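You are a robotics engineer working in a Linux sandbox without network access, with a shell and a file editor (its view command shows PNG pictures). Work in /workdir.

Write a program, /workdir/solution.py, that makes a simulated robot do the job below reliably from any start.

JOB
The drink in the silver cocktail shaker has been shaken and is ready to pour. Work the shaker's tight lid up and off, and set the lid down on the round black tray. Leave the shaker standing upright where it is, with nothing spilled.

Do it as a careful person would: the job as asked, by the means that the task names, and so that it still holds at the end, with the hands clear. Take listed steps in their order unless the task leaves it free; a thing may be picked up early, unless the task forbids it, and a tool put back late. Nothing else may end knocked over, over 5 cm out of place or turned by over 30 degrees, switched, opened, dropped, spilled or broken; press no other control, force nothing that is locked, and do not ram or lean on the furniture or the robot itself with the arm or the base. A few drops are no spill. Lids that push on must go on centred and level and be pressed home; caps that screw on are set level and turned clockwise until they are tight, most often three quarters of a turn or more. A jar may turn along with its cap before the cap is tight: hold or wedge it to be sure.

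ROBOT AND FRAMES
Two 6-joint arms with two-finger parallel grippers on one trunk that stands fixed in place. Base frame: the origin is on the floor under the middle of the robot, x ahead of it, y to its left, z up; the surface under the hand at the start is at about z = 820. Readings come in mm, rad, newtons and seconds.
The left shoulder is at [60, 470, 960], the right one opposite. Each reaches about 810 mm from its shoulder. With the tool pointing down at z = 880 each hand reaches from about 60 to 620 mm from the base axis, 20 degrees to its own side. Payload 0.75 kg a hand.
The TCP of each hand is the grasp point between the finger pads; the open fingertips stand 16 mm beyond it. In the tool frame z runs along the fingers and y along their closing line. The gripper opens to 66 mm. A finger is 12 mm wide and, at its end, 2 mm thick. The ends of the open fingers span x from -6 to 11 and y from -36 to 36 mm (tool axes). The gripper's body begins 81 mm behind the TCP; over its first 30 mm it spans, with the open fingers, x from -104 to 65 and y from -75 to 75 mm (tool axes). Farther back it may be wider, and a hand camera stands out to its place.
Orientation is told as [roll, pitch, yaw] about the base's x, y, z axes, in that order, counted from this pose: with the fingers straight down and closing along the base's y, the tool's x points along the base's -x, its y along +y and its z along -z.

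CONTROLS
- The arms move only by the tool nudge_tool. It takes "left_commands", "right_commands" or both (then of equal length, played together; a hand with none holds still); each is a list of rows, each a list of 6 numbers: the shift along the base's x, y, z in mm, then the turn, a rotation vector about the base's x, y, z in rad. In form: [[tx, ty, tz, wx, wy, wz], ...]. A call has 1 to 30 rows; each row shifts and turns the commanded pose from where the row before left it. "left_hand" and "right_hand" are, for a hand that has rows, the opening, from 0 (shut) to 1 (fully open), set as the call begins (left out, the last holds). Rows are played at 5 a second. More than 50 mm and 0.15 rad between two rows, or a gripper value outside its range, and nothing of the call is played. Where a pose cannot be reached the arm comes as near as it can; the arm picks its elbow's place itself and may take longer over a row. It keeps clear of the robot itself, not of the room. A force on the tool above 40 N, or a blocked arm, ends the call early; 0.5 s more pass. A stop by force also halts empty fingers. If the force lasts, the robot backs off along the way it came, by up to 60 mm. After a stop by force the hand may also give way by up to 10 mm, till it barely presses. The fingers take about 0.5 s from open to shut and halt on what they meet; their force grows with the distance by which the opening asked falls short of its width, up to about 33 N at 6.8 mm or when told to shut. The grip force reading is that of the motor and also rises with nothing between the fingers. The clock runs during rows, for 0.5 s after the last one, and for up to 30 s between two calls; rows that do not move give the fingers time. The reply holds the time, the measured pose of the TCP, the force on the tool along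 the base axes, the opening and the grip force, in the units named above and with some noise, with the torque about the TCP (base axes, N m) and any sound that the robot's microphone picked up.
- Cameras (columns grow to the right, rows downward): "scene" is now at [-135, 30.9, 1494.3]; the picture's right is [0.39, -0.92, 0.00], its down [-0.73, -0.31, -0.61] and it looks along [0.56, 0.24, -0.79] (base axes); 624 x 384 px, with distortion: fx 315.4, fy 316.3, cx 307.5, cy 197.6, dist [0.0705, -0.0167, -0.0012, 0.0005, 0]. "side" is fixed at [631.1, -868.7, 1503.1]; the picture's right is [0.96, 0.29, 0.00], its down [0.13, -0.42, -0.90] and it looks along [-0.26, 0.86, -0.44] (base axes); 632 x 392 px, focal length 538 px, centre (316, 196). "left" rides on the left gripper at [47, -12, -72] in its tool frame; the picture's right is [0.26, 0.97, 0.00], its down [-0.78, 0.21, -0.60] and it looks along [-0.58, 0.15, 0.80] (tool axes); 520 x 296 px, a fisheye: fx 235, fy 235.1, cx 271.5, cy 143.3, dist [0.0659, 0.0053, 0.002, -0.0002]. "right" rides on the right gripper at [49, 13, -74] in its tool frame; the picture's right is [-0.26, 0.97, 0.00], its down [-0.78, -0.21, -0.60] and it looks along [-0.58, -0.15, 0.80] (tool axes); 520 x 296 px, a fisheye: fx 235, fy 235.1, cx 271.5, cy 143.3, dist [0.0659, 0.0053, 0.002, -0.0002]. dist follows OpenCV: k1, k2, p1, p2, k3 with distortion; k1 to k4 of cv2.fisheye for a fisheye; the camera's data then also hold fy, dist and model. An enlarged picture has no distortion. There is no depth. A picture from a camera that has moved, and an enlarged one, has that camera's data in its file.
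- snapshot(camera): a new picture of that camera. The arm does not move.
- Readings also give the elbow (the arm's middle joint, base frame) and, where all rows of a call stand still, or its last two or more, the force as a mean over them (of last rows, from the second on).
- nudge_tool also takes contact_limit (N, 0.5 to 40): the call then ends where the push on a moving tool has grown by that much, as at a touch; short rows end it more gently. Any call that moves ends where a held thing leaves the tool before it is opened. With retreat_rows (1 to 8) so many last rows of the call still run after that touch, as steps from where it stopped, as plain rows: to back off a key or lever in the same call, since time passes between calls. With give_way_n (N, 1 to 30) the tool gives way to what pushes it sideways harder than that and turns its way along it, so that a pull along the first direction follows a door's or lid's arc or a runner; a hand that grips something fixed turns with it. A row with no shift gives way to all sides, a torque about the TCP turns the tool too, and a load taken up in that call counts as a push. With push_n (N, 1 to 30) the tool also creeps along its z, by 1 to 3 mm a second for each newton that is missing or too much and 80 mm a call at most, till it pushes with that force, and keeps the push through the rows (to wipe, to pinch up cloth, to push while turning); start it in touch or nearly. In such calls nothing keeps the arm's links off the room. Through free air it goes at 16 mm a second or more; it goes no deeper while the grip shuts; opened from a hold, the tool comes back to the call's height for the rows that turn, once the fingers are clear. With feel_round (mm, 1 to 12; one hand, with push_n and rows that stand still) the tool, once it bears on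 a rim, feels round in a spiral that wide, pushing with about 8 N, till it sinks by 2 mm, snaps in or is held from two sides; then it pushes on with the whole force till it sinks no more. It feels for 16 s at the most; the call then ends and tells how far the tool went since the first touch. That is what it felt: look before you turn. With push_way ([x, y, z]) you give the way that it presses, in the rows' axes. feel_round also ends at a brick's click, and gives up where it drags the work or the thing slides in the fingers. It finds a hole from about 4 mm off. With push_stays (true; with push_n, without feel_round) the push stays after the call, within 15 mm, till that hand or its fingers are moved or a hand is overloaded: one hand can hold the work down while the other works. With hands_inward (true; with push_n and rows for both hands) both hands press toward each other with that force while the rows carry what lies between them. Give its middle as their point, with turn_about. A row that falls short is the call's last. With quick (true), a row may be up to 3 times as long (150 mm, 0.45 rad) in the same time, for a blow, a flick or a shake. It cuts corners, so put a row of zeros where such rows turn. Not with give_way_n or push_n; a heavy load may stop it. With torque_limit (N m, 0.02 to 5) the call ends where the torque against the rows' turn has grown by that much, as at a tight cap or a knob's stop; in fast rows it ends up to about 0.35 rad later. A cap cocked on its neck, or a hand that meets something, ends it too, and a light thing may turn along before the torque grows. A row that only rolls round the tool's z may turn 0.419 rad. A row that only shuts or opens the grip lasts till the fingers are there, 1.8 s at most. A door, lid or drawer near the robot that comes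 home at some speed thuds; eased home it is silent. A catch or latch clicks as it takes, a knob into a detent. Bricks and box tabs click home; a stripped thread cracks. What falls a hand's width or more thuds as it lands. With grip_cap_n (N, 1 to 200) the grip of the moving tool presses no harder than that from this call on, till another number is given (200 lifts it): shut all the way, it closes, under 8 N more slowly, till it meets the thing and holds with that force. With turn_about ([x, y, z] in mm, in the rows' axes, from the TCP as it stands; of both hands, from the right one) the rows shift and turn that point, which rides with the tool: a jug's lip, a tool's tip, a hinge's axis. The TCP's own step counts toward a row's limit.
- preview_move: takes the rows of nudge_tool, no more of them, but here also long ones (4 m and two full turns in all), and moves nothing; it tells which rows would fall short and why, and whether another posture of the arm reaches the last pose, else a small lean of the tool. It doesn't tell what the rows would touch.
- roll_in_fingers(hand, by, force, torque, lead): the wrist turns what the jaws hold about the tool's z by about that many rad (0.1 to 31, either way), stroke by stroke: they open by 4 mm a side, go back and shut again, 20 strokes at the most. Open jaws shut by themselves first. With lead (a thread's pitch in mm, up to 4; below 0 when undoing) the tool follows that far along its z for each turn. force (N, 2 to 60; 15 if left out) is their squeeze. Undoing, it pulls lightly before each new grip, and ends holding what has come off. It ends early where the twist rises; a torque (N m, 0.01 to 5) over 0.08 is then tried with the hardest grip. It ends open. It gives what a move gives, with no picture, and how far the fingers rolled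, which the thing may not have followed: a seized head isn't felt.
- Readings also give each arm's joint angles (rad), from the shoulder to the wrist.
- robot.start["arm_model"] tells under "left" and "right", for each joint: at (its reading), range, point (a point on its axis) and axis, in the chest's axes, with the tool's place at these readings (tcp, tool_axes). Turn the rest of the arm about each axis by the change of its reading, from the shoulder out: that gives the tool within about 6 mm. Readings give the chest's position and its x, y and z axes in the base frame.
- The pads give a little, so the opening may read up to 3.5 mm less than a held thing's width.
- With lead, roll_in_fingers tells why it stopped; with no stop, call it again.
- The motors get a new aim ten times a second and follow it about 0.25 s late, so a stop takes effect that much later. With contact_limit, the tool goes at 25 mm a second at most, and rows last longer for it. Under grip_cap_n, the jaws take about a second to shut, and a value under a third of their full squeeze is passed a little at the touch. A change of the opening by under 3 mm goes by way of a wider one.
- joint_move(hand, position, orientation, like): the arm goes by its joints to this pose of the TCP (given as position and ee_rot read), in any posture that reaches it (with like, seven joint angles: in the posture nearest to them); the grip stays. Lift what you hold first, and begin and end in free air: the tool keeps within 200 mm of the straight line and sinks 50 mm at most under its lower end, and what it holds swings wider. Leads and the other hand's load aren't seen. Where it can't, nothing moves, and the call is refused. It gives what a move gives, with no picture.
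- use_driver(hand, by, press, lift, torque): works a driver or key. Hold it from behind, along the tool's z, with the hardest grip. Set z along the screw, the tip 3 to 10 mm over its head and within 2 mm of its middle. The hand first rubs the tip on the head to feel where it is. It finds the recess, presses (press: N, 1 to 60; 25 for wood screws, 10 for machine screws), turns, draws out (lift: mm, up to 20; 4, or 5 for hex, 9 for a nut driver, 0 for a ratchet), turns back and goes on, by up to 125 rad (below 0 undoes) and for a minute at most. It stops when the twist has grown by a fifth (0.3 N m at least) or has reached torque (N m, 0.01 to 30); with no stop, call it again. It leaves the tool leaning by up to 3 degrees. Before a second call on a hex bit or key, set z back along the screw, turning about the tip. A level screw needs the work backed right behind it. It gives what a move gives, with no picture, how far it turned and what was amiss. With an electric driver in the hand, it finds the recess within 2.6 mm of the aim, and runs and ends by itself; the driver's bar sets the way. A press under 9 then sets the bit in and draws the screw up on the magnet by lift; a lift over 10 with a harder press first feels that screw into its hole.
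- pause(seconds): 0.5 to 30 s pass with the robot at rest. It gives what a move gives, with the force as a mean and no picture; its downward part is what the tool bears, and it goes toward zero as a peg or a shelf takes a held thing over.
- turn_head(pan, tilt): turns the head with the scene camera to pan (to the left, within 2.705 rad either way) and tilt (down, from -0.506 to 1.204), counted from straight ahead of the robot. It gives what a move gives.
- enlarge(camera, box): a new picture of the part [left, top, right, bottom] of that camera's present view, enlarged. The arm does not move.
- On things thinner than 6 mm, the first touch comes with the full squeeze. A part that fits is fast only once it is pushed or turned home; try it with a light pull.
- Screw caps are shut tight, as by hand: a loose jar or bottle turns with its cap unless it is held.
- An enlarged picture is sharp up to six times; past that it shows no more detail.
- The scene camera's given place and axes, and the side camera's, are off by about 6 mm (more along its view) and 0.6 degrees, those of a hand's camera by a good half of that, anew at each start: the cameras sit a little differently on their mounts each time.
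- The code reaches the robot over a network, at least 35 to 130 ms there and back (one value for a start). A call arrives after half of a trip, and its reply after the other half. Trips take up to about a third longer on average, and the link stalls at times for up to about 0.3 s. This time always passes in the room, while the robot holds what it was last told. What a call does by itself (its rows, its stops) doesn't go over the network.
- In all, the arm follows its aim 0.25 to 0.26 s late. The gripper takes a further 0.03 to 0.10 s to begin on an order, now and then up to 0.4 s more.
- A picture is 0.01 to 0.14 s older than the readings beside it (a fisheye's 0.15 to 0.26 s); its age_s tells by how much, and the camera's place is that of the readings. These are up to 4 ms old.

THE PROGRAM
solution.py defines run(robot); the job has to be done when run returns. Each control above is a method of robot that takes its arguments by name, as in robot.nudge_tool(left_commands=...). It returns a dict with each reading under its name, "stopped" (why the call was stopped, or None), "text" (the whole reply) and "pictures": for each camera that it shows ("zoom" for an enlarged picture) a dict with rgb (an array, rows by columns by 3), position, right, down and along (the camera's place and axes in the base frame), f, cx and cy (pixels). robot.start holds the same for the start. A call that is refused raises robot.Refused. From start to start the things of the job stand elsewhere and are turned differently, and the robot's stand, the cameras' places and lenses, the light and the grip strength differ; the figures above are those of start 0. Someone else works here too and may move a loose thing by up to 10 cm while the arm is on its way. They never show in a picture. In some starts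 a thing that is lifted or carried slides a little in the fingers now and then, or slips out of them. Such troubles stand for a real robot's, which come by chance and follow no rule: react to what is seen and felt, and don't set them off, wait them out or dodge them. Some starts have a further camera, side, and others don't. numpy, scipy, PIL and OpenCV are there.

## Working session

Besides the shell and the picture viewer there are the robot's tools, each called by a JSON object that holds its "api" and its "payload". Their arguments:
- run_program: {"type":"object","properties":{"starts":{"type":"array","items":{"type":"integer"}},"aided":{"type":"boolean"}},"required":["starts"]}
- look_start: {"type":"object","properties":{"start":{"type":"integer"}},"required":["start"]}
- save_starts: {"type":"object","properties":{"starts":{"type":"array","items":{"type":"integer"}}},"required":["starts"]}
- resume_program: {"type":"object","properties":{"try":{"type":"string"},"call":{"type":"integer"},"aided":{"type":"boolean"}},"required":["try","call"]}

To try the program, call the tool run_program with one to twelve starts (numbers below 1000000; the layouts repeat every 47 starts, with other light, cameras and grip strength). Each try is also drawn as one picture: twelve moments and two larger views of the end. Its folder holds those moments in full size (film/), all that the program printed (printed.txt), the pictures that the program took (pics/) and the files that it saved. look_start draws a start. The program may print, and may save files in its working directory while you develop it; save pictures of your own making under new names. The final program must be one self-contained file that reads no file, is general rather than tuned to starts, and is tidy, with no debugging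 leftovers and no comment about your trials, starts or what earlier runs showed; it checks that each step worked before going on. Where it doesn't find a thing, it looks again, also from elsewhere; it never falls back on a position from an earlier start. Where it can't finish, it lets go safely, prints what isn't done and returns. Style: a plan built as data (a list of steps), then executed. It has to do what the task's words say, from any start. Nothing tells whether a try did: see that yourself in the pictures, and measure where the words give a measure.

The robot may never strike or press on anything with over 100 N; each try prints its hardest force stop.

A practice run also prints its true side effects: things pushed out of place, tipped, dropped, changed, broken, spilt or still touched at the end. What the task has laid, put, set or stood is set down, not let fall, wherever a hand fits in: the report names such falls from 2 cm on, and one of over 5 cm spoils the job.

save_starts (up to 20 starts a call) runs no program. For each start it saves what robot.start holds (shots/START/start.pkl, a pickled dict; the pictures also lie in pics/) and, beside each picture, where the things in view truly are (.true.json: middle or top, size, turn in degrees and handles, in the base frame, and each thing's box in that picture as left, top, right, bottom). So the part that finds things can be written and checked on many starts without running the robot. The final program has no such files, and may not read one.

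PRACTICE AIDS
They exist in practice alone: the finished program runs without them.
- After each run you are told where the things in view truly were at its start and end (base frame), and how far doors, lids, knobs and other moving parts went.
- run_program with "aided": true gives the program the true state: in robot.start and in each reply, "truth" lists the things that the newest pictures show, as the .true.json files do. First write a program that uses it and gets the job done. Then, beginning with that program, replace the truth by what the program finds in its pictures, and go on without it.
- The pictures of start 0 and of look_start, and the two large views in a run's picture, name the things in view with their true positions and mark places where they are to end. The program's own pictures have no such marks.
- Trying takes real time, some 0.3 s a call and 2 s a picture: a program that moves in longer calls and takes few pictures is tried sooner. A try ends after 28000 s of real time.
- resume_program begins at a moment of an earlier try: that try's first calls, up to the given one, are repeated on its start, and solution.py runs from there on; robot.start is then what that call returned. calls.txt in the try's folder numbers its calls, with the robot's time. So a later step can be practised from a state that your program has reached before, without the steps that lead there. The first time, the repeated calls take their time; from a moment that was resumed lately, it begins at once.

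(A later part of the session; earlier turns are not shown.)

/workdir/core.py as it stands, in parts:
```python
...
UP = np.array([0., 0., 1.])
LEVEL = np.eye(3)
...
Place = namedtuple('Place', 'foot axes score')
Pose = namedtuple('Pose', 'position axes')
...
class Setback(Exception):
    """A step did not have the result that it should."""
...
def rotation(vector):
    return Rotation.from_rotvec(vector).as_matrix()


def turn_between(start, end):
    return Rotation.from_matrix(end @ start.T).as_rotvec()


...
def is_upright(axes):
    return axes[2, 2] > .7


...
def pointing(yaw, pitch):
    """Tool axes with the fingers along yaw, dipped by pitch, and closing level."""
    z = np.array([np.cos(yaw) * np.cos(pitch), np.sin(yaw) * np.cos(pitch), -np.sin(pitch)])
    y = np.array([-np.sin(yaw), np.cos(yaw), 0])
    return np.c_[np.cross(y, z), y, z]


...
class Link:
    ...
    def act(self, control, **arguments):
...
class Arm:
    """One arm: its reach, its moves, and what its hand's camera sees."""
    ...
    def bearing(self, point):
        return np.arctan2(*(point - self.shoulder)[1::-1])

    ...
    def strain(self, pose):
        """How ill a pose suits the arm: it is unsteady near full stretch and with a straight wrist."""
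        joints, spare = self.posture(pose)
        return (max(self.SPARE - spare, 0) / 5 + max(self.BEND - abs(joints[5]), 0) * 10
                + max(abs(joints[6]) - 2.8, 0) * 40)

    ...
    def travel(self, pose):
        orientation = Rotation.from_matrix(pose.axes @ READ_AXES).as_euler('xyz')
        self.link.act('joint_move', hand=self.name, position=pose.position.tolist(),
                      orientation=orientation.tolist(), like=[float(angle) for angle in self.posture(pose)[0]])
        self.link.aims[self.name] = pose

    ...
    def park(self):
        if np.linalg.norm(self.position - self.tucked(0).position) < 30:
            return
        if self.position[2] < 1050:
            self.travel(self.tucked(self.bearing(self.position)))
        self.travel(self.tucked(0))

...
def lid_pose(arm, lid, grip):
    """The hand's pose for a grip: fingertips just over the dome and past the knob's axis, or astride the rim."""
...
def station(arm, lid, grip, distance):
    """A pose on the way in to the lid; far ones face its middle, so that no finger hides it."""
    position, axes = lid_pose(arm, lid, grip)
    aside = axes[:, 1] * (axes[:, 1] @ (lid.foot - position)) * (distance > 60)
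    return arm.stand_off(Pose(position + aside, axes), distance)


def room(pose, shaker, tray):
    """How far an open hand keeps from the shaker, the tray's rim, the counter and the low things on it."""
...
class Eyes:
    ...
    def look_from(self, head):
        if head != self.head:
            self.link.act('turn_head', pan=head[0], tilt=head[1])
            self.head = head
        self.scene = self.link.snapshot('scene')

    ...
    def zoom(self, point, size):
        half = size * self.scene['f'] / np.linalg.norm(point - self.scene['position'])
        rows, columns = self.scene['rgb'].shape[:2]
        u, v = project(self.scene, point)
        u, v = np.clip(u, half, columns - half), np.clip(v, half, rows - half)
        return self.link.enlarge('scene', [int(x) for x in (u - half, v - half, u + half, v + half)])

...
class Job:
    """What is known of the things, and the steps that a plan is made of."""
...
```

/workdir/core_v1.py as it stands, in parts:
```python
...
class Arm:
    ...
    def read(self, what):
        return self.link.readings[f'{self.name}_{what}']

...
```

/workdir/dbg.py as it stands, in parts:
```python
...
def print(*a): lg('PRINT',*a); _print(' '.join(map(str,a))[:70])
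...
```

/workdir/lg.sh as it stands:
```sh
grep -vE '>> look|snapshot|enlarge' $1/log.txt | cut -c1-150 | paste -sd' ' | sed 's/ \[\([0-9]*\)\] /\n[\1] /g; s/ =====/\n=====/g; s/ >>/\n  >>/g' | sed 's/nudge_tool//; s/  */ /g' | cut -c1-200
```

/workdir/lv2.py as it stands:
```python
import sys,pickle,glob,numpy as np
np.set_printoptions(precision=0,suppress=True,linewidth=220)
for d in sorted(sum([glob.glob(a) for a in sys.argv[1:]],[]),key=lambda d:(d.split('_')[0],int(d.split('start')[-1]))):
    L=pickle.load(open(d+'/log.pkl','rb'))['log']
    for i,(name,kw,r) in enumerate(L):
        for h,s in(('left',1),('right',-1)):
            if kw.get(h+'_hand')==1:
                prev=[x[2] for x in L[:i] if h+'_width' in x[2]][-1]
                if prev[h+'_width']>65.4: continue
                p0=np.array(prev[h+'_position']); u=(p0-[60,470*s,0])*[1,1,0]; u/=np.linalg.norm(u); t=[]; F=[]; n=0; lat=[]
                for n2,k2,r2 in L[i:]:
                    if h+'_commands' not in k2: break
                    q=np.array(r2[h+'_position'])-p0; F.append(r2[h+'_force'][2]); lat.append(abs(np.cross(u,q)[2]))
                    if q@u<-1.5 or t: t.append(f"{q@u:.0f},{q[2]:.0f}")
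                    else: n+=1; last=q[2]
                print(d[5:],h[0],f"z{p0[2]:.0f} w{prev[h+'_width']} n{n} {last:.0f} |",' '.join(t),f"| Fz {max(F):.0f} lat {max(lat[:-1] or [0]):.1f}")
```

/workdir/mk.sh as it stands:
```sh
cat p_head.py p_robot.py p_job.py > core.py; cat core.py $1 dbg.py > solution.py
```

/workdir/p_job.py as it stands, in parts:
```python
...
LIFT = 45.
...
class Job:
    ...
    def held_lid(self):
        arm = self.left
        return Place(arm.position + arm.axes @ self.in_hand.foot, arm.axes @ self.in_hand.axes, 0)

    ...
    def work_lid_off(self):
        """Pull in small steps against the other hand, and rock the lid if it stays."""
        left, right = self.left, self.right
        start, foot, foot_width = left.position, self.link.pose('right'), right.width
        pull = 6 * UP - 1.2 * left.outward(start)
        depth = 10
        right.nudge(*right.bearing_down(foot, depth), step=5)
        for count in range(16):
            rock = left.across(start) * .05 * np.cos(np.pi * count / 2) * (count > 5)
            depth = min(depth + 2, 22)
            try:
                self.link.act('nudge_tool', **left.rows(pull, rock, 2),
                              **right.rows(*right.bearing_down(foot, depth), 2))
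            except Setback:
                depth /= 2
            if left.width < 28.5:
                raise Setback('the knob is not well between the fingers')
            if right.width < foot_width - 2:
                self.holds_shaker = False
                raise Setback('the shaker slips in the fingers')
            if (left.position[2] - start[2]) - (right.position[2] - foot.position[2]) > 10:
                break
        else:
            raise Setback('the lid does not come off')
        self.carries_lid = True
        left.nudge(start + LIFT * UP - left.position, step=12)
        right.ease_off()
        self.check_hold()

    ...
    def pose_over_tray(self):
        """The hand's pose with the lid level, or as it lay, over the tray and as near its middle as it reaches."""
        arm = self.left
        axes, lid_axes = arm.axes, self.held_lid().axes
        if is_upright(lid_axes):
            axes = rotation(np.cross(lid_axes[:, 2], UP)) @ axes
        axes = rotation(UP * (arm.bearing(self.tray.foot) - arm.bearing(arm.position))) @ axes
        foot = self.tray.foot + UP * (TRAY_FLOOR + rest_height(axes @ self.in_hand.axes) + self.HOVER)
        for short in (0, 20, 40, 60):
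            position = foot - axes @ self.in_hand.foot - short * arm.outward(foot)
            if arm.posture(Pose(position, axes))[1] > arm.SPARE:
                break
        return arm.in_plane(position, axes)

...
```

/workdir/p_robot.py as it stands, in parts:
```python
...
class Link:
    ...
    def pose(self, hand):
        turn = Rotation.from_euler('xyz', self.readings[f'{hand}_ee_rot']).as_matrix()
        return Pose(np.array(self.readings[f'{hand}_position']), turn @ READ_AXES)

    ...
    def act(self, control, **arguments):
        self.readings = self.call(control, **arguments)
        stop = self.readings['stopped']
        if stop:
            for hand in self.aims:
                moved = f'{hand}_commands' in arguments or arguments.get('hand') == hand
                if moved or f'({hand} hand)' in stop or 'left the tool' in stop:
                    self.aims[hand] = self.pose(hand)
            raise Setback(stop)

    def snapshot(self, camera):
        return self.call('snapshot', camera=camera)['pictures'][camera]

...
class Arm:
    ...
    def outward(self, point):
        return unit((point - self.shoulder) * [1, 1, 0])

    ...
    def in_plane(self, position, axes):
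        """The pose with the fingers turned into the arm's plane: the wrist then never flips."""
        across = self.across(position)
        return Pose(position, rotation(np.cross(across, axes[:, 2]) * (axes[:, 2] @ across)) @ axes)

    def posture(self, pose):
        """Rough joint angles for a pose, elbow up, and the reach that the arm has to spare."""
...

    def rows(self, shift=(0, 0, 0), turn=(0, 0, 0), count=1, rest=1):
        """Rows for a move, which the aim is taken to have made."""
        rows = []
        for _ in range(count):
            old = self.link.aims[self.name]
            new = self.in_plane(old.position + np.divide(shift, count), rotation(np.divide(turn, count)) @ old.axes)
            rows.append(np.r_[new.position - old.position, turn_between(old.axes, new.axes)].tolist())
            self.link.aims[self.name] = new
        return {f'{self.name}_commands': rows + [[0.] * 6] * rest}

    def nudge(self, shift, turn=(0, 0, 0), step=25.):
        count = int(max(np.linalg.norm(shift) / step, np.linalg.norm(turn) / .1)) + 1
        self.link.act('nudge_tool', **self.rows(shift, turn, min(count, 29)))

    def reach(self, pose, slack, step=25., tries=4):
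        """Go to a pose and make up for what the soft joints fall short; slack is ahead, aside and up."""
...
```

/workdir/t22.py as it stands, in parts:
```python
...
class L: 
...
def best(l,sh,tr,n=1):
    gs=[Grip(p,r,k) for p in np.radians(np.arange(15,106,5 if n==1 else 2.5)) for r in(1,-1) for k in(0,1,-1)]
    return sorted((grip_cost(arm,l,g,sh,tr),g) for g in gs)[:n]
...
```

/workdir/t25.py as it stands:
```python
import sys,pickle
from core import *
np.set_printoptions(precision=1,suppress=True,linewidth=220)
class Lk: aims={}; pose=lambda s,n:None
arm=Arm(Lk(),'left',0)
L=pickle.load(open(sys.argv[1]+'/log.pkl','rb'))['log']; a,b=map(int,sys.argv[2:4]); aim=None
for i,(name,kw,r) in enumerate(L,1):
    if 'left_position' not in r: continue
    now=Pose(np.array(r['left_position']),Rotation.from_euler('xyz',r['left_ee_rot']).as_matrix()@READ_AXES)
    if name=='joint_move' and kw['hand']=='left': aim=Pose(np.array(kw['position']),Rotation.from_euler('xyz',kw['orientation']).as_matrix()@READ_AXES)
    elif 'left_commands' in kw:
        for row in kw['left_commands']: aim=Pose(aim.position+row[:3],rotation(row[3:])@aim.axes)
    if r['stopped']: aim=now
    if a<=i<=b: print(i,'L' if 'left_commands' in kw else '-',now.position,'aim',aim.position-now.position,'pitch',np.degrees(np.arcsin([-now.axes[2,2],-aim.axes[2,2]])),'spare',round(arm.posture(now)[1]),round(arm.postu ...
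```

```bash
cd /workdir; python - <<'EOF'
s=open('p_robot.py').read()
old=s[s.index('        stop = self.readings[\'stopped\']'):s.index('    def snapshot')]
new='''        stop = self.readings['stopped'] or ''
        for hand in self.aims:
            moved = f'{hand}_commands' in arguments or arguments.get('hand') == hand
            halted = stop and (moved or f'({hand} hand)' in stop or 'left the tool' in stop)
            if halted or f'{hand} hand out of reach' in self.readings['text']:
                self.aims[hand] = self.pose(hand)
        if stop:
            raise Setback(stop)

'''
s=s.replace(old,new)
old=s[s.index('    def rows(self'):s.index('    def nudge(self')]
new='''    def rows(self, shift=(0, 0, 0), turn=(0, 0, 0), count=1, rest=1):
        """Rows for a move, drawn in where they would stretch the arm; the aim is taken to have made them."""
        rows = []
        for _ in range(count):
            old = self.link.aims[self.name]
            new = self.in_plane(old.position + np.divide(shift, count), rotation(np.divide(turn, count)) @ old.axes)
            new = Pose(new.position - max(6 - self.posture(new)[1], 0) * self.outward(new.position), new.axes)
            rows.append(np.r_[new.position - old.position, turn_between(old.axes, new.axes)].tolist())
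            self.link.aims[self.name] = new
        return {f'{self.name}_commands': rows + [[0.] * 6] * rest}

'''
s=s.replace(old,new)
open('p_robot.py','w').write(s)
s=open('p_job.py').read()
s=s.replace('''        start, foot, foot_width = left.position, self.link.pose('right'), right.width
''','''        (start, axes), foot, foot_width = self.link.pose('left'), self.link.pose('right'), right.width
''').replace('''        left.nudge(start + LIFT * UP - left.position, step=12)
''','''        left.reach(Pose(start + LIFT * UP, axes), slack=(25, 15, 10), step=12, tries=2)
''')
s=s.replace('''        """The hand's pose with the lid level, or as it lay, over the tray and as near its middle as it reaches."""
        arm = self.left
        axes, lid_axes = arm.axes, self.held_lid().axes
        if is_upright(lid_axes):
            axes = rotation(np.cross(lid_axes[:, 2], UP)) @ axes
''','''        """The hand's pose with the lid over the tray, as near its middle as it reaches.

        An upright lid is levelled, short of the small lean that the readings' own error may feign.
        """
        arm = self.left
        axes, lid_axes = arm.axes, self.held_lid().axes
        if is_upright(lid_axes):
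            lean = np.cross(lid_axes[:, 2], UP)
            axes = rotation(lean * (1 - .17 / max(np.linalg.norm(lean), .17))) @ axes
''')
open('p_job.py','w').write(s)
EOF
sh mk.sh
```

```text
(no output)
```

{"api": "run_program", "payload": {"starts": [9,56,23,13,27,3,18,8], "aided": true}}

```text
start 9: the program ran to its end; ended at 173 s after 123 calls; force stops 0; side effects: none; picture: runs/040_start9/film.png
truly, at the start (base frame, mm): cocktail shaker middle [512.0, -126.0, 903.0], turned 106.0 degrees; round tray middle [532.0, 278.0, 832.0], turned 176.0 degrees; shaker lid middle [512.0, -126.0, 1005.0], turned 106.0 degrees; shot glass middle [635.0, 23.0, 850.0], turned -90.0 degrees; shot glass middle [635.0, -57.0, 850.0], turned -90.0 degrees
truly, at the end (base frame, mm): cocktail shaker middle [511.0, -125.0, 903.0], turned 107.0 degrees; round tray middle [532.0, 278.0, 832.0], turned 176.0 degrees; sugar glass middle [430.0, 563.0, 855.0], turned -90.0 degrees; shaker lid middle [527.0, 277.0, 852.0], turned 141.0 degrees; bar spoon middle [605.0, -540.0, 824.0], turned -88.0 degrees; teaspoon middle [575.0, 563.0, 827.0], turned -10.0 degrees; muddler middle [665.0, -520.0, 834.0], turned -93.0 degrees; ice bucket handle middle [546.0, 821.0, 987.0], turned to 93.0 degrees (shut 93.0, open -93.0); cocktail glass middle [720.0, 563.0, 890.0], turned -90.0 degrees; cocktail cherry middle [629.0, -252.0, 833.0], turned 60.0 degrees
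truly, parts that move: ice bucket handle turns from 93 (shut) to -93 (open) degrees: 93 at the start, 93 to 93 on the way, 93 at the end; right glass cupboard door turns from 0 (shut) to 108 (open) degrees: 0 at the start, 0 to 0 on the way, 0 at the end
Done: the lid is set down on the tray and the shaker stands open.

start 56: the program ran to its end; ended at 174 s after 119 calls; force stops 0; side effects: none; picture: runs/040_start56/film.png
truly, at the start (base frame, mm): cocktail shaker middle [512.0, -126.0, 903.0], turned 106.0 degrees; round tray middle [532.0, 278.0, 832.0], turned 176.0 degrees; shaker lid middle [512.0, -126.0, 1005.0], turned 106.0 degrees; cocktail cherry middle [629.0, -252.0, 833.0], turned 60.0 degrees; cocktail cherry middle [661.0, -286.0, 833.0], turned 110.0 degrees; cocktail cherry middle [629.0, -184.0, 833.0], turned -40.0 degrees; garnish dish middle [645.0, -220.0, 835.0], turned -88.0 degrees; cocktail cherry middle [661.0, -218.0, 833.0], turned 10.0 degrees; bar spoon middle [605.0, -540.0, 824.0], turned -88.0 degrees; muddler middle [665.0, -520.0, 834.0], turned -93.0 degrees; cocktail cherry middle [661.0, -150.0, 833.0], turned -90.0 degrees; shot glass middle [635.0, 23.0, 850.0], turned -90.0 degrees; shot glass middle [635.0, -57.0, 850.0], turned -90.0 degrees
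truly, at the end (base frame, mm): cocktail shaker middle [514.0, -122.0, 903.0], turned 111.0 degrees; round tray middle [532.0, 278.0, 832.0], turned 176.0 degrees; sugar glass middle [430.0, 563.0, 855.0], turned -90.0 degrees; shaker lid middle [516.0, 271.0, 852.0], turned 139.0 degrees; bar spoon middle [605.0, -540.0, 824.0], turned -88.0 degrees; teaspoon middle [575.0, 563.0, 827.0], turned -10.0 degrees; muddler middle [665.0, -520.0, 834.0], turned -93.0 degrees; ice bucket handle middle [546.0, 821.0, 987.0], turned to 93.0 degrees (shut 93.0, open -93.0); cocktail glass middle [720.0, 563.0, 890.0], turned -90.0 degrees; cocktail cherry middle [629.0, -252.0, 833.0], turned 60.0 degrees
truly, parts that move: ice bucket handle turns from 93 (shut) to -93 (open) degrees: 93 at the start, 93 to 93 on the way, 93 at the end; right glass cupboard door turns from 0 (shut) to 108 (open) degrees: 0 at the start, 0 to 0 on the way, 0 at the end
Done: the lid is set down on the tray and the shaker stands open.

start 23: the program ran to its end; ended at 166 s after 122 calls; force stops 0; side effects: none; picture: runs/040_start23/film.png
truly, at the start (base frame, mm): cocktail shaker middle [559.0, -79.0, 903.0], turned 129.0 degrees; round tray middle [585.0, 322.0, 832.0], turned -96.0 degrees; shaker lid middle [559.0, -79.0, 1005.0], turned 129.0 degrees; cocktail cherry middle [679.0, -202.0, 833.0], turned 60.0 degrees; cocktail cherry middle [679.0, -134.0, 833.0], turned -40.0 degrees; garnish dish middle [695.0, -170.0, 835.0], turned -88.0 degrees; cocktail cherry middle [711.0, -236.0, 833.0], turned 110.0 degrees; cocktail cherry middle [711.0, -168.0, 833.0], turned 10.0 degrees
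truly, at the end (base frame, mm): cocktail shaker middle [564.0, -79.0, 903.0], turned 124.0 degrees; round tray middle [585.0, 322.0, 832.0], turned -96.0 degrees; sugar glass middle [480.0, 620.0, 855.0], turned -90.0 degrees; shaker lid middle [587.0, 345.0, 852.0], turned 157.0 degrees; bar spoon middle [655.0, -490.0, 824.0], turned -88.0 degrees; teaspoon middle [625.0, 620.0, 827.0], turned -10.0 degrees
truly, parts that move: right glass cupboard door turns from 0 (shut) to 108 (open) degrees: 0 at the start, 0 to 0 on the way, 0 at the end
Done: the lid is set down on the tray and the shaker stands open.

start 13: the program ran to its end; ended at 269 s after 176 calls; force stops 0; side effects: none; picture: runs/040_start13/film.png
truly, at the start (base frame, mm): cocktail shaker middle [501.0, -122.0, 903.0], turned 97.0 degrees; round tray middle [653.0, 233.0, 832.0], turned -3.0 degrees; shaker lid middle [501.0, -122.0, 1005.0], turned 97.0 degrees
truly, at the end (base frame, mm): cocktail shaker middle [501.0, -121.0, 903.0], turned 96.0 degrees; round tray middle [653.0, 233.0, 832.0], turned -3.0 degrees; sugar glass middle [480.0, 550.0, 855.0], turned -90.0 degrees; teaspoon middle [625.0, 550.0, 827.0], turned -10.0 degrees; bar spoon middle [655.0, -540.0, 824.0], turned -88.0 degrees; ice bucket handle middle [596.0, 821.0, 987.0], turned to 93.0 degrees (shut 93.0, open -93.0); tongs middle [460.0, 765.0, 835.0], turned -87.0 degrees
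truly, parts that move: ice bucket handle turns from 93 (shut) to -93 (open) degrees: 93 at the start, 93 to 93 on the way, 93 at the end; right glass cupboard door turns from 0 (shut) to 108 (open) degrees: 0 at the start, 0 to 0 on the way, 0 at the end
Could not clear the shaker: stopped in row 6 (left hand): the held thi
Done: the lid is set down on the tray and the shaker stands open.

start 27: the program ran to its end; ended at 168 s after 124 calls; force stops 0; side effects: none; picture: runs/040_start27/film.png
truly, at the start (base frame, mm): cocktail shaker middle [575.0, -29.0, 903.0], turned 11.0 degrees; round tray middle [536.0, 383.0, 832.0], turned -91.0 degrees; shaker lid middle [575.0, -29.0, 1005.0], turned 11.0 degrees
truly, at the end (base frame, mm): cocktail shaker middle [579.0, -29.0, 903.0], turned 9.0 degrees; round tray middle [536.0, 383.0, 832.0], turned -91.0 degrees; shaker lid middle [514.0, 402.0, 852.0], turned 42.0 degrees; sugar glass middle [480.0, 682.0, 855.0], turned -90.0 degrees; bar spoon middle [655.0, -490.0, 824.0], turned -88.0 degrees
truly, parts that move: right glass cupboard door turns from 0 (shut) to 108 (open) degrees: 0 at the start, 0 to 0 on the way, 0 at the end; left glass cupboard door turns from 0 (shut) to 108 (open) degrees: 0 at the start, 0 to 0 on the way, 0 at the end
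Done: the lid is set down on the tray and the shaker stands open.

start 3: the program ran to its end; ended at 599 s after 266 calls; force stops 0; side effects: none; picture: runs/040_start3/film.png
truly, at the start (base frame, mm): cocktail shaker middle [490.0, -73.0, 903.0], turned 159.0 degrees; round tray middle [677.0, 335.0, 832.0], turned -93.0 degrees; shaker lid middle [490.0, -73.0, 1005.0], turned 159.0 degrees; cocktail cherry middle [629.0, -202.0, 833.0], turned 60.0 degrees; cocktail cherry middle [629.0, -134.0, 833.0], turned -40.0 degrees; garnish dish middle [645.0, -170.0, 835.0], turned -88.0 degrees; cocktail cherry middle [661.0, -236.0, 833.0], turned 110.0 degrees; cocktail cherry middle [661.0, -168.0, 833.0], turned 10.0 degrees; cocktail cherry middle [661.0, -100.0, 833.0], turned -90.0 degrees
truly, at the end (base frame, mm): cocktail shaker middle [495.0, -75.0, 903.0], turned 146.0 degrees; round tray middle [677.0, 335.0, 832.0], turned -93.0 degrees; sugar glass middle [491.0, 650.0, 855.0], turned -90.0 degrees; bar spoon middle [605.0, -490.0, 824.0], turned -88.0 degrees; muddler middle [665.0, -470.0, 834.0], turned -93.0 degrees
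truly, parts that move: right glass cupboard door turns from 0 (shut) to 108 (open) degrees: 0 at the start, 0 to 0 on the way, 0 at the end
Could not work the lid off: stopped in row 5 (left hand): the held thi
Could not clear the shaker: stopped in row 5 (left hand): the held thi
Could not go to the lid: the lid lies where the hand cannot take it
Could not go to the lid: the lid lies where the hand cannot take it
Could not go to the lid: the lid lies where the hand cannot take it
Could not go to the lid: the lid lies where the hand cannot take it
Could not go to the lid: the lid lies where the hand cannot take it
Could not go to the lid: the lid lies where the hand cannot take it
Could not go to the lid: the lid lies where the hand cannot take it
Could not go to the lid: the lid lies where the hand cannot take it
Could not go to the lid: the lid lies where the hand cannot take it
Not done: the lid was not seen resting on the tray.

start 18: the program ran to its end; ended at 224 s after 152 calls; force stops 0; side effects: none; picture: runs/040_start18/film.png
truly, at the start (base frame, mm): cocktail shaker middle [331.0, -48.0, 903.0], turned 120.0 degrees; round tray middle [411.0, 359.0, 832.0], turned 180.0 degrees; shaker lid middle [331.0, -48.0, 1005.0], turned 120.0 degrees; cocktail cherry middle [579.0, -252.0, 833.0], turned 60.0 degrees; cocktail cherry middle [579.0, -184.0, 833.0], turned -40.0 degrees; garnish dish middle [595.0, -220.0, 835.0], turned -88.0 degrees; cocktail cherry middle [611.0, -218.0, 833.0], turned 10.0 degrees; cocktail cherry middle [611.0, -286.0, 833.0], turned 110.0 degrees; cocktail cherry middle [611.0, -150.0, 833.0], turned -90.0 degrees; shot glass middle [585.0, 108.0, 850.0], turned -90.0 degrees; shot glass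 middle [585.0, 28.0, 850.0], turned -90.0 degrees
truly, at the end (base frame, mm): cocktail shaker middle [337.0, -47.0, 903.0], turned 112.0 degrees; round tray middle [411.0, 359.0, 832.0], turned 180.0 degrees; shaker lid middle [400.0, 371.0, 852.0], turned 150.0 degrees; sugar glass middle [380.0, 648.0, 855.0], turned -90.0 degrees; bar spoon middle [555.0, -540.0, 824.0], turned -88.0 degrees; muddler middle [615.0, -520.0, 834.0], turned -93.0 degrees; ice bucket handle middle [496.0, 821.0, 987.0], turned to 93.0 degrees (shut 93.0, open -93.0); teaspoon middle [525.0, 648.0, 827.0], turned -10.0 degrees; cocktail glass middle [670.0, 648.0, 890.0], turned -90.0 degrees; cocktail cherry middle [611.0, -286.0, 833.0], turned 110.0 degrees; cocktail cherry middle [579.0, -252.0, 833.0], turned 60.0 degrees
truly, parts that move: ice bucket handle turns from 93 (shut) to -93 (open) degrees: 93 at the start, 93 to 93 on the way, 93 at the end; right glass cupboard door turns from 0 (shut) to 108 (open) degrees: 0 at the start, 0 to 0 on the way, 0 at the end; left glass cupboard door turns from 0 (shut) to 108 (open) degrees: 0 at the start, 0 to 0 on the way, 0 at the end
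Could not work the lid off: stopped in row 1 (left hand): the held thi
Done: the lid is set down on the tray and the shaker stands open.

start 8: the program ran to its end; ended at 173 s after 121 calls; force stops 0; side effects: none; picture: runs/040_start8/film.png
truly, at the start (base frame, mm): cocktail shaker middle [430.0, 186.0, 903.0], turned 147.0 degrees; round tray middle [529.0, 463.0, 832.0], turned -177.0 degrees; shaker lid middle [430.0, 186.0, 1005.0], turned 147.0 degrees
truly, at the end (base frame, mm): cocktail shaker middle [428.0, 195.0, 903.0], turned 156.0 degrees; round tray middle [529.0, 463.0, 832.0], turned -177.0 degrees; shaker lid middle [518.0, 469.0, 852.0], turned -171.0 degrees; bar spoon middle [605.0, -440.0, 824.0], turned -88.0 degrees; sugar glass middle [430.0, 727.0, 855.0], turned -90.0 degrees; muddler middle [665.0, -420.0, 834.0], turned -93.0 degrees; jigger middle [630.0, -685.0, 864.0], turned -90.0 degrees
Done: the lid is set down on the tray and the shaker stands open.
```

```bash
cd /workdir; python summ.py 'runs/040_*' | grep -v fits; python lv2.py 'runs/040_*'; python t26.py 'runs/040_*'; python t25.py runs/040_start9 46 58
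```

```text
040_start3 S[490 -73] [ 4.5 -5.5]t0 [ 5.2 -6.2]t0 [ 2.3 -4.9]t0 dyaw-13 lid-tray[ -45. -390.   36.]t31 pop[6] heard[(103, 'thud')]
        # stopped in row 5 (left hand): the held thing left the tool; the commanded pose is now the measured one
    ===== SETBACK in work_lid_off stopped in row 5 (left hand): the held thing left the tool; the commanded pose is now the measured one
        # stopped in row 5 (left hand): the held thing left the tool; the commanded pose is now the measured one
    ===== SETBACK in clear_shaker stopped in row 5 (left hand): the held thing left the tool; the commanded pose is now the measured one
    ===== SETBACK in face_lid the lid lies where the hand cannot take it
    ===== SETBACK in face_lid the lid lies where the hand cannot take it
    ===== SETBACK in face_lid the lid lies where the hand cannot take it
    ===== SETBACK in face_lid the lid lies where the hand cannot take it
    ===== SETBACK in face_lid the lid lies where the hand cannot take it
    ===== SETBACK in face_lid the lid lies where the hand cannot take it
    ===== SETBACK in face_lid the lid lies where the hand cannot take it
    ===== SETBACK in face_lid the lid lies where the hand cannot take it
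    ===== SETBACK in face_lid the lid lies where the hand cannot take it
040_start8 S[430 186] [4.6 6.1]t0 [5.1 5.2]t0 [6.9 6.2]t0 dyaw9 lid-tray[-11.   6.  20.]t0 pop[4] heard[]
040_start9 S[ 512 -126] [-0.2  1.4]t0 [1.2 1.6]t0 [-0.2  1.4]t0 dyaw1 lid-tray[-5. -1. 20.]t0 pop[8] heard[]
040_start13 S[ 501 -122] [1.2 1.6]t0 [2.6 1.7]t0 [0.6 0.8]t0 dyaw-1 lid-tray[-40. -24.  20.]t180 pop[10] heard[(57, 'thud')]
        # stopped in row 6 (left hand): the held thing left the tool; the commanded pose is now the measured one
    ===== SETBACK in clear_shaker stopped in row 6 (left hand): the held thing left the tool; the commanded pose is now the measured one
040_start18 S[331 -48] [ 2.7 -4.2]t0 [ 4.1 -4.5]t0 [ 4.1 -4.5]t0 dyaw-8 lid-tray[-11.  12.  20.]t0 pop[4] heard[]
        # stopped in row 1 (left hand): the held thing left the tool; the commanded pose is now the measured one
    ===== SETBACK in work_lid_off stopped in row 1 (left hand): the held thing left the tool; the commanded pose is now the measured one
040_start23 S[559 -79] [ 3.3 -3.9]t0 [ 4.7 -3.7]t0 [ 3.9 -3.1]t0 dyaw-5 lid-tray[ 2. 23. 20.]t0 pop[8] heard[]
040_start27 S[575 -29] [ 2.3 -2. ]t0 [ 3.  -2.6]t0 [ 3.  -2.6]t0 dyaw-2 lid-tray[-22.  19.  20.]t0 pop[6] heard[]
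040_start56 S[ 512 -126] [1.2 1.6]t0 [4. 2.]t1 [4. 2.]t0 dyaw5 lid-tray[-16.  -7.  20.]t0 pop[8] heard[]
040_start3 l z1077 w0.0 n5 -5 | -2,2 -5,7 -10,9 -13,12 -17,18 -21,20 -25,24 -28,28 -87,85 | Fz 8 lat 1.5
040_start3 l z1058 w0.0 n6 3 | -2,3 -4,7 -9,10 -12,14 -15,18 -20,21 -23,26 -27,29 -84,88 | Fz 6 lat 2.3
040_start3 r z852 w62.8 n2 2 | -3,-2 -8,-3 -14,2 -18,3 -23,4 -27,3 -33,4 -39,5 -97,48 | Fz -1 lat 1.6
040_start8 l z875 w32.0 n6 3 | -2,8 -9,9 -12,13 -15,17 -19,20 -24,23 -25,30 -79,91 | Fz 0 lat 2.8
040_start8 r z853 w64.5 n13 -2 | -4,-2 -9,-4 -14,-2 -19,-2 -23,-1 -29,-0 -34,-0 -38,1 -96,46 | Fz 5 lat 1.5
040_start9 l z855 w31.7 n7 3 | -3,4 -8,8 -13,10 -16,14 -21,17 -25,19 -28,23 -33,25 -91,70 | Fz 1 lat 1.2
040_start9 r z854 w62.6 n9 2 | -3,3 -8,3 -14,-0 -18,2 -22,3 -28,1 -33,3 -38,3 -43,3 -100,45 | Fz 4 lat 3.9
040_start13 l z1066 w0.1 n3 -3 | -3,-3 -4,1 -8,6 -12,9 -16,13 -20,15 -24,19 -28,23 -33,26 -92,69 | Fz 3 lat 2.2
040_start13 r z836 w62.9 n4 2 | -3,1 -9,2 -13,4 -17,4 -22,4 -27,5 -32,7 -38,8 -94,56 | Fz -1 lat 1.1
040_start13 l z888 w1.5 n12 8 | -3,12 -6,15 -9,20 -13,23 -14,29 -16,33 -18,38 -59,121 | Fz 6 lat 2.7
040_start18 l z1080 w0.0 n5 4 | -4,6 -8,8 -10,14 -12,20 -18,22 -22,22 -24,26 -26,32 -81,96 | Fz 5 lat 1.7
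040_start18 l z876 w31.8 n4 4 | -2,7 -8,9 -12,11 -15,16 -18,20 -23,23 -26,27 -30,30 -87,84 | Fz -4 lat 1.1
040_start18 r z837 w62.2 n6 6 | -5,4 -11,3 -16,3 -21,5 -26,5 -31,5 -36,7 -40,8 -99,51 | Fz -2 lat 0.8
040_start23 l z871 w32.3 n7 1 | -4,3 -8,6 -12,9 -18,9 -22,14 -25,17 -29,18 -32,22 -92,61 | Fz 1 lat 1.3
040_start23 r z854 w63.3 n12 4 | -8,1 -13,1 -17,1 -23,2 -28,2 -33,2 -38,3 -96,41 | Fz 5 lat 1.0
040_start27 l z871 w32.3 n7 4 | -3,6 -9,7 -13,11 -17,14 -21,17 -25,20 -30,23 -33,27 -92,71 | Fz 2 lat 2.4
040_start27 r z845 w63.3 n13 2 | -2,6 -8,1 -13,2 -17,3 -23,4 -27,2 -32,5 -37,4 -43,5 -100,50 | Fz 3 lat 1.2
040_start56 l z857 w31.8 n7 2 | -2,5 -9,7 -12,12 -17,13 -21,16 -25,20 -28,23 -34,25 -92,68 | Fz 2 lat 1.3
040_start56 r z854 w63.5 n9 1 | -2,3 -9,1 -13,-1 -19,2 -23,2 -28,2 -33,3 -39,3 -97,48 | Fz 7 lat 2.4
040_start18 pitch 40 40 38 true tilt 0 1 4 at opening (0, 0.0) est [1, 3, 2, 2, 6]
040_start23 pitch 22 22 22 true tilt 0 5 6 at opening (2, 2.0) est [4, 3, 1]
040_start27 pitch 30 29 29 true tilt 0 4 5 at opening (3, 3.0) est [3, 3, 3, 3, 4]
040_start56 pitch 27 27 27 true tilt 1 5 5 at opening (2, 2.0) est [6, 6, 9, 9, 7]
040_start8 pitch 42 42 42 true tilt 0 2 7 at opening (5, 4.0) est [2, 2, 2, 1, 7]
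040_start9 pitch 28 27 29 true tilt 0 4 4 at opening (0, 1.0) est [9, 7, 5]
46 L [ 524.6 -108.9 1007.2] aim [ 1.2  3.3 35. ] pitch [28.7 26.2] spare 21 20 [49.7 41.4 27.7] []
47 L [ 524.2 -108.3 1007.5] aim [ 0.9  3.6 40.7] pitch [29.3 26.2] spare 20 19 [49.8 40.8 28.9] []
48 L [ 523.6 -107.6 1007.8] aim [ 0.7  3.9 46.4] pitch [29.8 26.2] spare 20 18 [49.7 40.5 29.6] []
49 L [ 522.6 -107.1 1008.1] aim [ 1.   4.3 52.1] pitch [30.3 26.2] spare 20 18 [49.7 40.2 30.5] []
50 L [ 524.4 -104.9 1022.2] aim [-1.6  3.  44. ] pitch [27.3 23.4] spare 24 24 [47.5 43.4 26.4] []
51 L [ 525.9 -107.3 1073.7] aim [-1.9  0.9 22.7] pitch [26.2 24.1] spare 8 8 [49.8 29.7 36.7] []
52 L [ 523.6 -106.7 1060.9] aim [ 0.4  0.3 14.2] pitch [27.3 25.8] spare 12 11 [48.9 33.4 35.1] []
53 - [ 523.6 -106.6 1060.3] aim [ 0.4  0.2 14.8] pitch [27.3 25.8] spare 12 11 [48.9 33.4 35. ] []
55 L [ 525.   -11.7 1038.5] aim [ 0.7  4.4 36.6] pitch [29.2 25.9] spare 81 79 [29.7 70.9 18.7] []
56 L [531.8 285.1 974.6] aim [ 1.2  0.3 21.2] pitch [28.7 25.9] spare 257 256 [  6.4 120.8  -8.5] []
```

View /workdir/runs/040_start3/film.png

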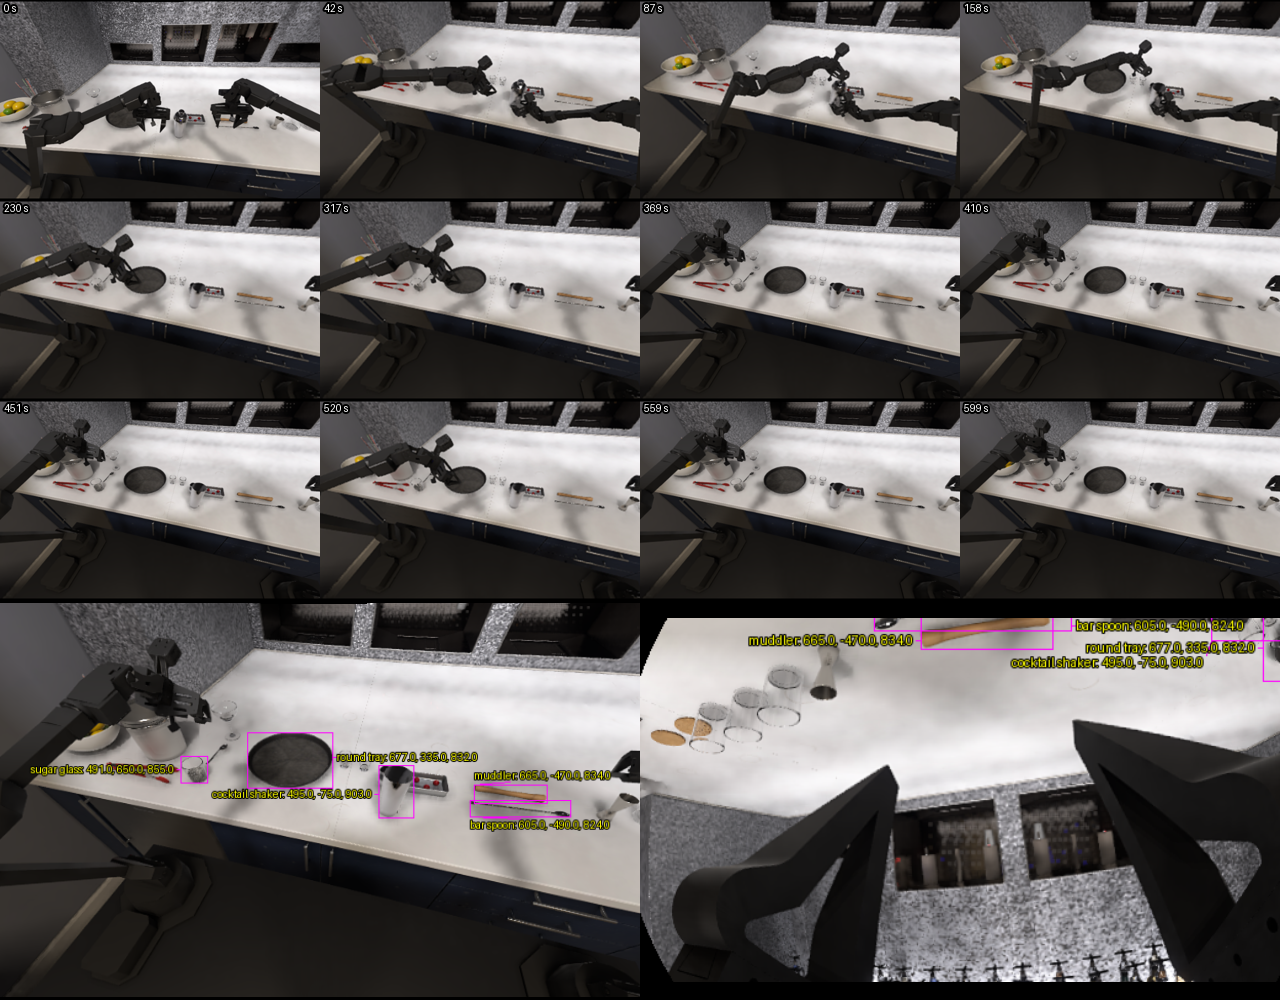

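```bash
cd /workdir; sh lg.sh runs/040_start3 | grep -vE '^\[[0-9]+\] t=' | sed -n '/SETBACK in clear/,$p' | head -50 | cut -c1-170; sh lg.sh runs/040_start3 | grep -B6 'SETBACK in clear' | cut -c1-220; for d in runs/0[2-4]*; do grep -q "left the tool" $d/printed.txt $d/log.txt 2>/dev/null && echo $d $(grep -h "SETBACK.*left the tool" $d/log.txt | sed 's/===== SETBACK in //; s/(left hand).*//'); done
```

```text
===== SETBACK in clear_shaker stopped in row 5 (left hand): the held thing left the tool; the commanded pose is now the measured one PRINT Could not clear the shaker: sto
===== stand_back
===== take_stock
[120] joint_move t=166.8 l c[ 390. 470. 1160.] p[ 395.2 468.2 1153.8] F[11.3 -1.4 6.7] w66.2 g0.0 q[-0. 56. 0.] T shaker[496.0, -74.0, 903.0] y146.0 t0 er lid[632.0, -55.
 >> search 20 [ 0. 0. 100.] [([670, 330], 0.48), ([625, 330], 0.2), ([465, -420], 0.11)]
 >> fit 0.133 [ 500.1 -72.1 1002.6] d [14.8 6.2 0.5] tilt [ 9.5 -12.3]
 >> fit 0.378 [491.9 -78.7 987.3] d [ 6.7 -0.5 1.2] tilt [-0.1 0.3]
===== release_shaker
===== stand_back
===== take_stock
[135] joint_move t=187.7 r c[ 310.4 -255.1 1160. ] p[ 313.3 -252.1 1146.5] F[ 1.9 4.4 -7.6] w65.9 g0.1 q[ 0. 56. -0.] T shaker[495.0, -75.0, 903.0] y146.0 t0
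[136] joint_move t=189.3 r c[ 390. -470. 1160.] p[ 393.4 -468.2 1149.3] F[ 4.1 0.7 -3.9] w65.9 g0.2 q[ 0. 56. -0.]
 >> search 20 [ 0. 0. 100.] [([670, 330], 0.49), ([625, 330], 0.2), ([655, 285], 0.11)]
 >> search 80 [ 0. 0. 100.] [([505, -80], 0.17), ([210, 95], 0.11), ([590, 105], 0.11)]
 >> search 80 [ 0. 0. 100.] [([495, -80], 0.32), ([210, 95], 0.13), ([355, 490], 0.12)]
 >> fit 0.33 [487.4 -78.6 905.1] d [-7.6 1.4 5.1] tilt [0.4 0.2]
 >> fit 0.137 [ 502.8 -79.3 1004.7] d [15.8 -0.4 -1.4] tilt [-3.7 -5.3]
 >> fit 0.4 [489. -78.3 989.3] d [ 2.1 0.6 -0.8] tilt [0.1 0.3]
 >> fit 0.049 [565. 297.6 848.7] d [-5. 2.6 -0.3] tilt [2.5 1.4]
 >> fit 0.027 [661.7 383.5 849.4] d [6.7 3.5 0.4] tilt [ 4.5 -0.6]
===== find_loose_lid
 >> spots
[] [144] joint_move t=200.8 l c[ 286.7 230.2 1160. ] p[ 288.3 231.3 1152.1] F[-1.9 2.3 -7.3] w66.2 g0.0 q[ 0. 57. 0.]
[145] joint_move t=202.7 l c[460.1 46.9 952.7] p[456.8 51.1 943.6] F[-12.3 12.1 -1.1] w66.2 g0.0 q[ 0. 32. -0.] T shaker[495.0, -75.0, 903.0] y146.0 t0 er lid[632.0, -55.
[146] pause t=203.8
 >> any 0.248 [638.1 -50.9 855.2] tilt 33.0 head 108.0
 >> any 0.247 [638.2 -51. 855.1] tilt 33.0 head 108.0
 >> any 0.181 [651.4 -71.1 845.2] tilt 42.0 head 153.0
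[148] joint_move t=229.8 l c[ 286.8 230.3 1160. ] p[ 290.3 226.9 1153.9] F[10.2 -6.2 7. ] w66.2 g0.0 q[-0. 56. 0.] T shaker[495.0, -75.0, 903.0] y146.0 t0
[149] joint_move t=231.5 l c[ 390. 470. 1160.] p[ 393.5 468.9 1152.1] F[11.2 -0.8 9.7] w66.2 g0.1 q[ 0. 57. -0.]
===== face_lid
===== SETBACK in face_lid the lid lies where the hand cannot take it PRINT Could not go to the lid: the lid lies where the hand cannot take it
===== stand_back
===== take_stock
 >> search 20 [ 0. 0. 100.] [([670, 330], 0.48), ([640, 295], 0.19), ([625, 340], 0.16)]
 >> search 80 [ 0. 0. 100.] [([505, -80], 0.17), ([210, 95], 0.11), ([480, 640], 0.1)]
 >> search 80 [ 0. 0. 100.] [([495, -80], 0.31), ([210, 95], 0.12), ([480, 640], 0.12)]
 >> fit 0.331 [488.2 -78.8 904.5] d [-6.8 1.2 4.5] tilt [0.4 0.3]
 >> fit 0.139 [ 500.3 -78.7 1006.9] d [12.7 0.5 1.4] tilt [-3.2 -5.5]
 >> fit 0.402 [490.7 -78.6 987.9] d [ 3.1 0.6 -1.6] tilt [0.1 0.4]
 >> fit 0.046 [566.7 298.4 847. ] d [-3.3 3.4 -2. ] tilt [1.8 1.7]
 >> fit 0.042 [560.7 376. 847.1] d [ -9.3 -14. -1.9] tilt [-0.7 -2.7]
===== find_loose_lid
 >> spots
[] [157] joint_move t=243.6 l c[ 286.8 230.3 1160. ] p[ 288.3 230.2 1150.8] F[ 2.8 -1.7 0.5] w66.2 g0.1 q[-0. 57. 1.]
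[158] joint_move t=245.5 l c[460.7 46.5 952.2] p[456.1 50. 942.9] F[-13.2 12.4 -0.3] w66.2 g0.1 q[ 0. 32. -0.] T shaker[495.0, -75.0, 903.0] y146.0 t0 er lid[632.0, -55.0
[159] pause t=246.5
 >> any 0.268 [638. -51. 855.2] tilt 32.0 head 109.0
 >> any 0.267 [637.6 -51. 855.5] tilt 32.0 head 105.0
 >> any 0.185 [642.1 -51.9 837.3] tilt 111.0 head 119.0
[99] t=139.1 l c[ 1.7 -1.7 34.3] p[ 499.8 -69.5 1089.6] F[-17.4 21.4 -9.4] w31.7 g32.6 q[ 0. 49. 1.] T shaker[496.0, -74.0, 903.0] y147.0 t0 er lid[497.0, -71.0, 1069.0] y145.0 t2
[100] t=140.3 l c[ 0. 0. -17.2] p[ 501.4 -71.1 1063.8] F[ 13.6 -16.4 7.1] w31.7 g33.3 q[ 0. 45. 1.] T shaker[496.0, -74.0, 903.0] y147.0 t0 er lid[498.0, -73.0, 1043.0] y145.0 t1
[101] t=142.1 r c[ 5.5 5.2 23. ] p[498.1 -94.2 852.4] F[ 4.2 3.4 -4.3] w62.8 g28.7 q[ 1. -30. 3.]
 >> fit 0.219 [ 504. -72.9 1033.4] d [ 0. -1.1 0.1] tilt [ 0.5 -0.8]
===== clear_shaker
[103] t=145.8 STOP=stopped in row 5 (left hand): the held thing left the tool; the commanded pose is now the measured one HEARD thud l c[37.3 90.5 0. ] p[ 539.3 16.6 1053. ] F[ 4.1 -3.9 3.2] w0.0 g25.
===== SETBACK in clear_shaker stopped in row 5 (left hand): the held thing left the tool; the commanded pose is now the measured one PRINT Could not clear the shaker: stopped in row 5 (left hand): the
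runs/024_start4 work_lid_off stopped in row 2
runs/025_start20 stand_back stopped in row 1
runs/027_start10 work_lid_off stopped in row 3
runs/027_start20 set_lid_down stopped in row 3
runs/031_start31 work_lid_off stopped in row 5
runs/032_start125 clear_shaker stopped in row 6
runs/034_start3 carry_lid stopped in row 5 stand_back stopped in row 1
runs/037_start18 work_lid_off stopped in row 4
runs/037_start22 work_lid_off stopped in row 5
runs/037_start9 clear_shaker stopped in row 13
runs/038_start31 carry_lid stopped in row 8
runs/040_start13 clear_shaker stopped in row 6
runs/040_start18 work_lid_off stopped in row 1
runs/040_start3 work_lid_off stopped in row 5 clear_shaker stopped in row 5
```

```bash
cd /workdir; cat > t27.py <<'EOF'
from t22 import *
import sys
sh=Place(np.array([488,-78,820.]),LEVEL,0); tr=Place(np.array([670,330,820.]),LEVEL,0)
A=rotation(UP*np.radians(108))@rotation([0,np.radians(32),0]); l=Place(np.array([638,-51,855.])-A[:,2]*25,A,0)
import t22
for name in ('left','right'):
  t22.arm=a=Arm(L(),name,0)
  for c,g in best(l,sh,tr,6):
    p=lid_pose(a,l,g)
    print(name,round(c,2),np.degrees(g.pitch).round(),g.roll,g.part,[round(room(station(a,l,g,d),sh,tr)) for d in(0,45,80,140,200)],[round(a.posture(station(a,l,g,d))[1]) for d in(0,45,80,140,200)],np.degrees(a.posture(p)[0][5:]),round(a.strain(p),1))
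EOF
python t27.py
```

```text
left 12.74 28.0 1 0 [-18, -1, 11, 23, 49] [15, 47, 71, 111, 152] [14.8 26.5] 1.3
left 12.81 25.0 1 0 [-18, 2, 15, 25, 53] [19, 53, 78, 121, 165] [10.1 25.1] 1.7
left 13.94 30.0 1 0 [-19, -4, 7, 21, 45] [10, 41, 63, 101, 139] [19.9 28. ] 1.3
left 14.11 22.0 1 0 [-17, 4, 18, 27, 57] [23, 58, 85, 131, 177] [ 5.6 23.9] 2.5
left 14.89 15.0 1 0 [-17, -9, 7, 25, 50] [33, 72, 99, 150, 196] [-7.3 21. ] 2.2
left 15.49 20.0 1 0 [-16, 5, 18, 28, 59] [27, 64, 91, 134, 182] [ 1.1 22.8] 3.3
right 17.74 45.0 1 0 [-40, -39, -21, 7, 38] [30, 67, 95, 134, 175] [ 33.  -34.8] 0.0
right 17.78 48.0 1 0 [-38, -38, -21, 9, 39] [22, 58, 85, 129, 169] [ 38.4 -35.6] 0.0
right 18.56 42.0 1 0 [-43, -41, -22, 5, 38] [37, 76, 99, 138, 180] [ 27.8 -34.1] 0.0
right 19.31 40.0 1 0 [-45, -41, -20, 8, 37] [44, 74, 96, 135, 176] [ 22.8 -33.4] 0.0
right 19.8 50.0 1 0 [-35, -36, -22, 14, 38] [15, 49, 75, 116, 153] [ 44.4 -36.5] 1.1
right 19.9 38.0 1 0 [-45, -42, -21, 6, 37] [47, 77, 100, 140, 182] [ 18.1 -32.8] 0.3
```

```bash
cd /workdir; cat > x8.py <<'EOF'


def run(robot):
    job = Job(robot); job.left.park(); job.right.park(); arm = job.left
    job.eyes.look_from((.25, .85))
    out = []
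    for pitch, roll in [(-.3, 0), (-.3, np.pi / 2), (1.4, 0), (1.4, np.pi / 2)]:
        p = np.array([480., 200, 1100]); b = arm.bearing(p)
        if pitch < 0: p = np.array([560., 150, 1150]); b = arm.bearing(p)
        arm.travel(Pose(p, pointing(b, pitch) @ rotation(UP * roll)))
        job.link.act('pause', seconds=1)
        job.eyes.look_from((.25, .85))
        z = job.eyes.zoom(arm.position - 90 * arm.axes[:, 2], 170)
        out.append((z, arm.position, arm.axes))
    _pk.dump(out, open('hand.pkl', 'wb'))
EOF
sh mk.sh x8.py
```

```text
(no output)
```

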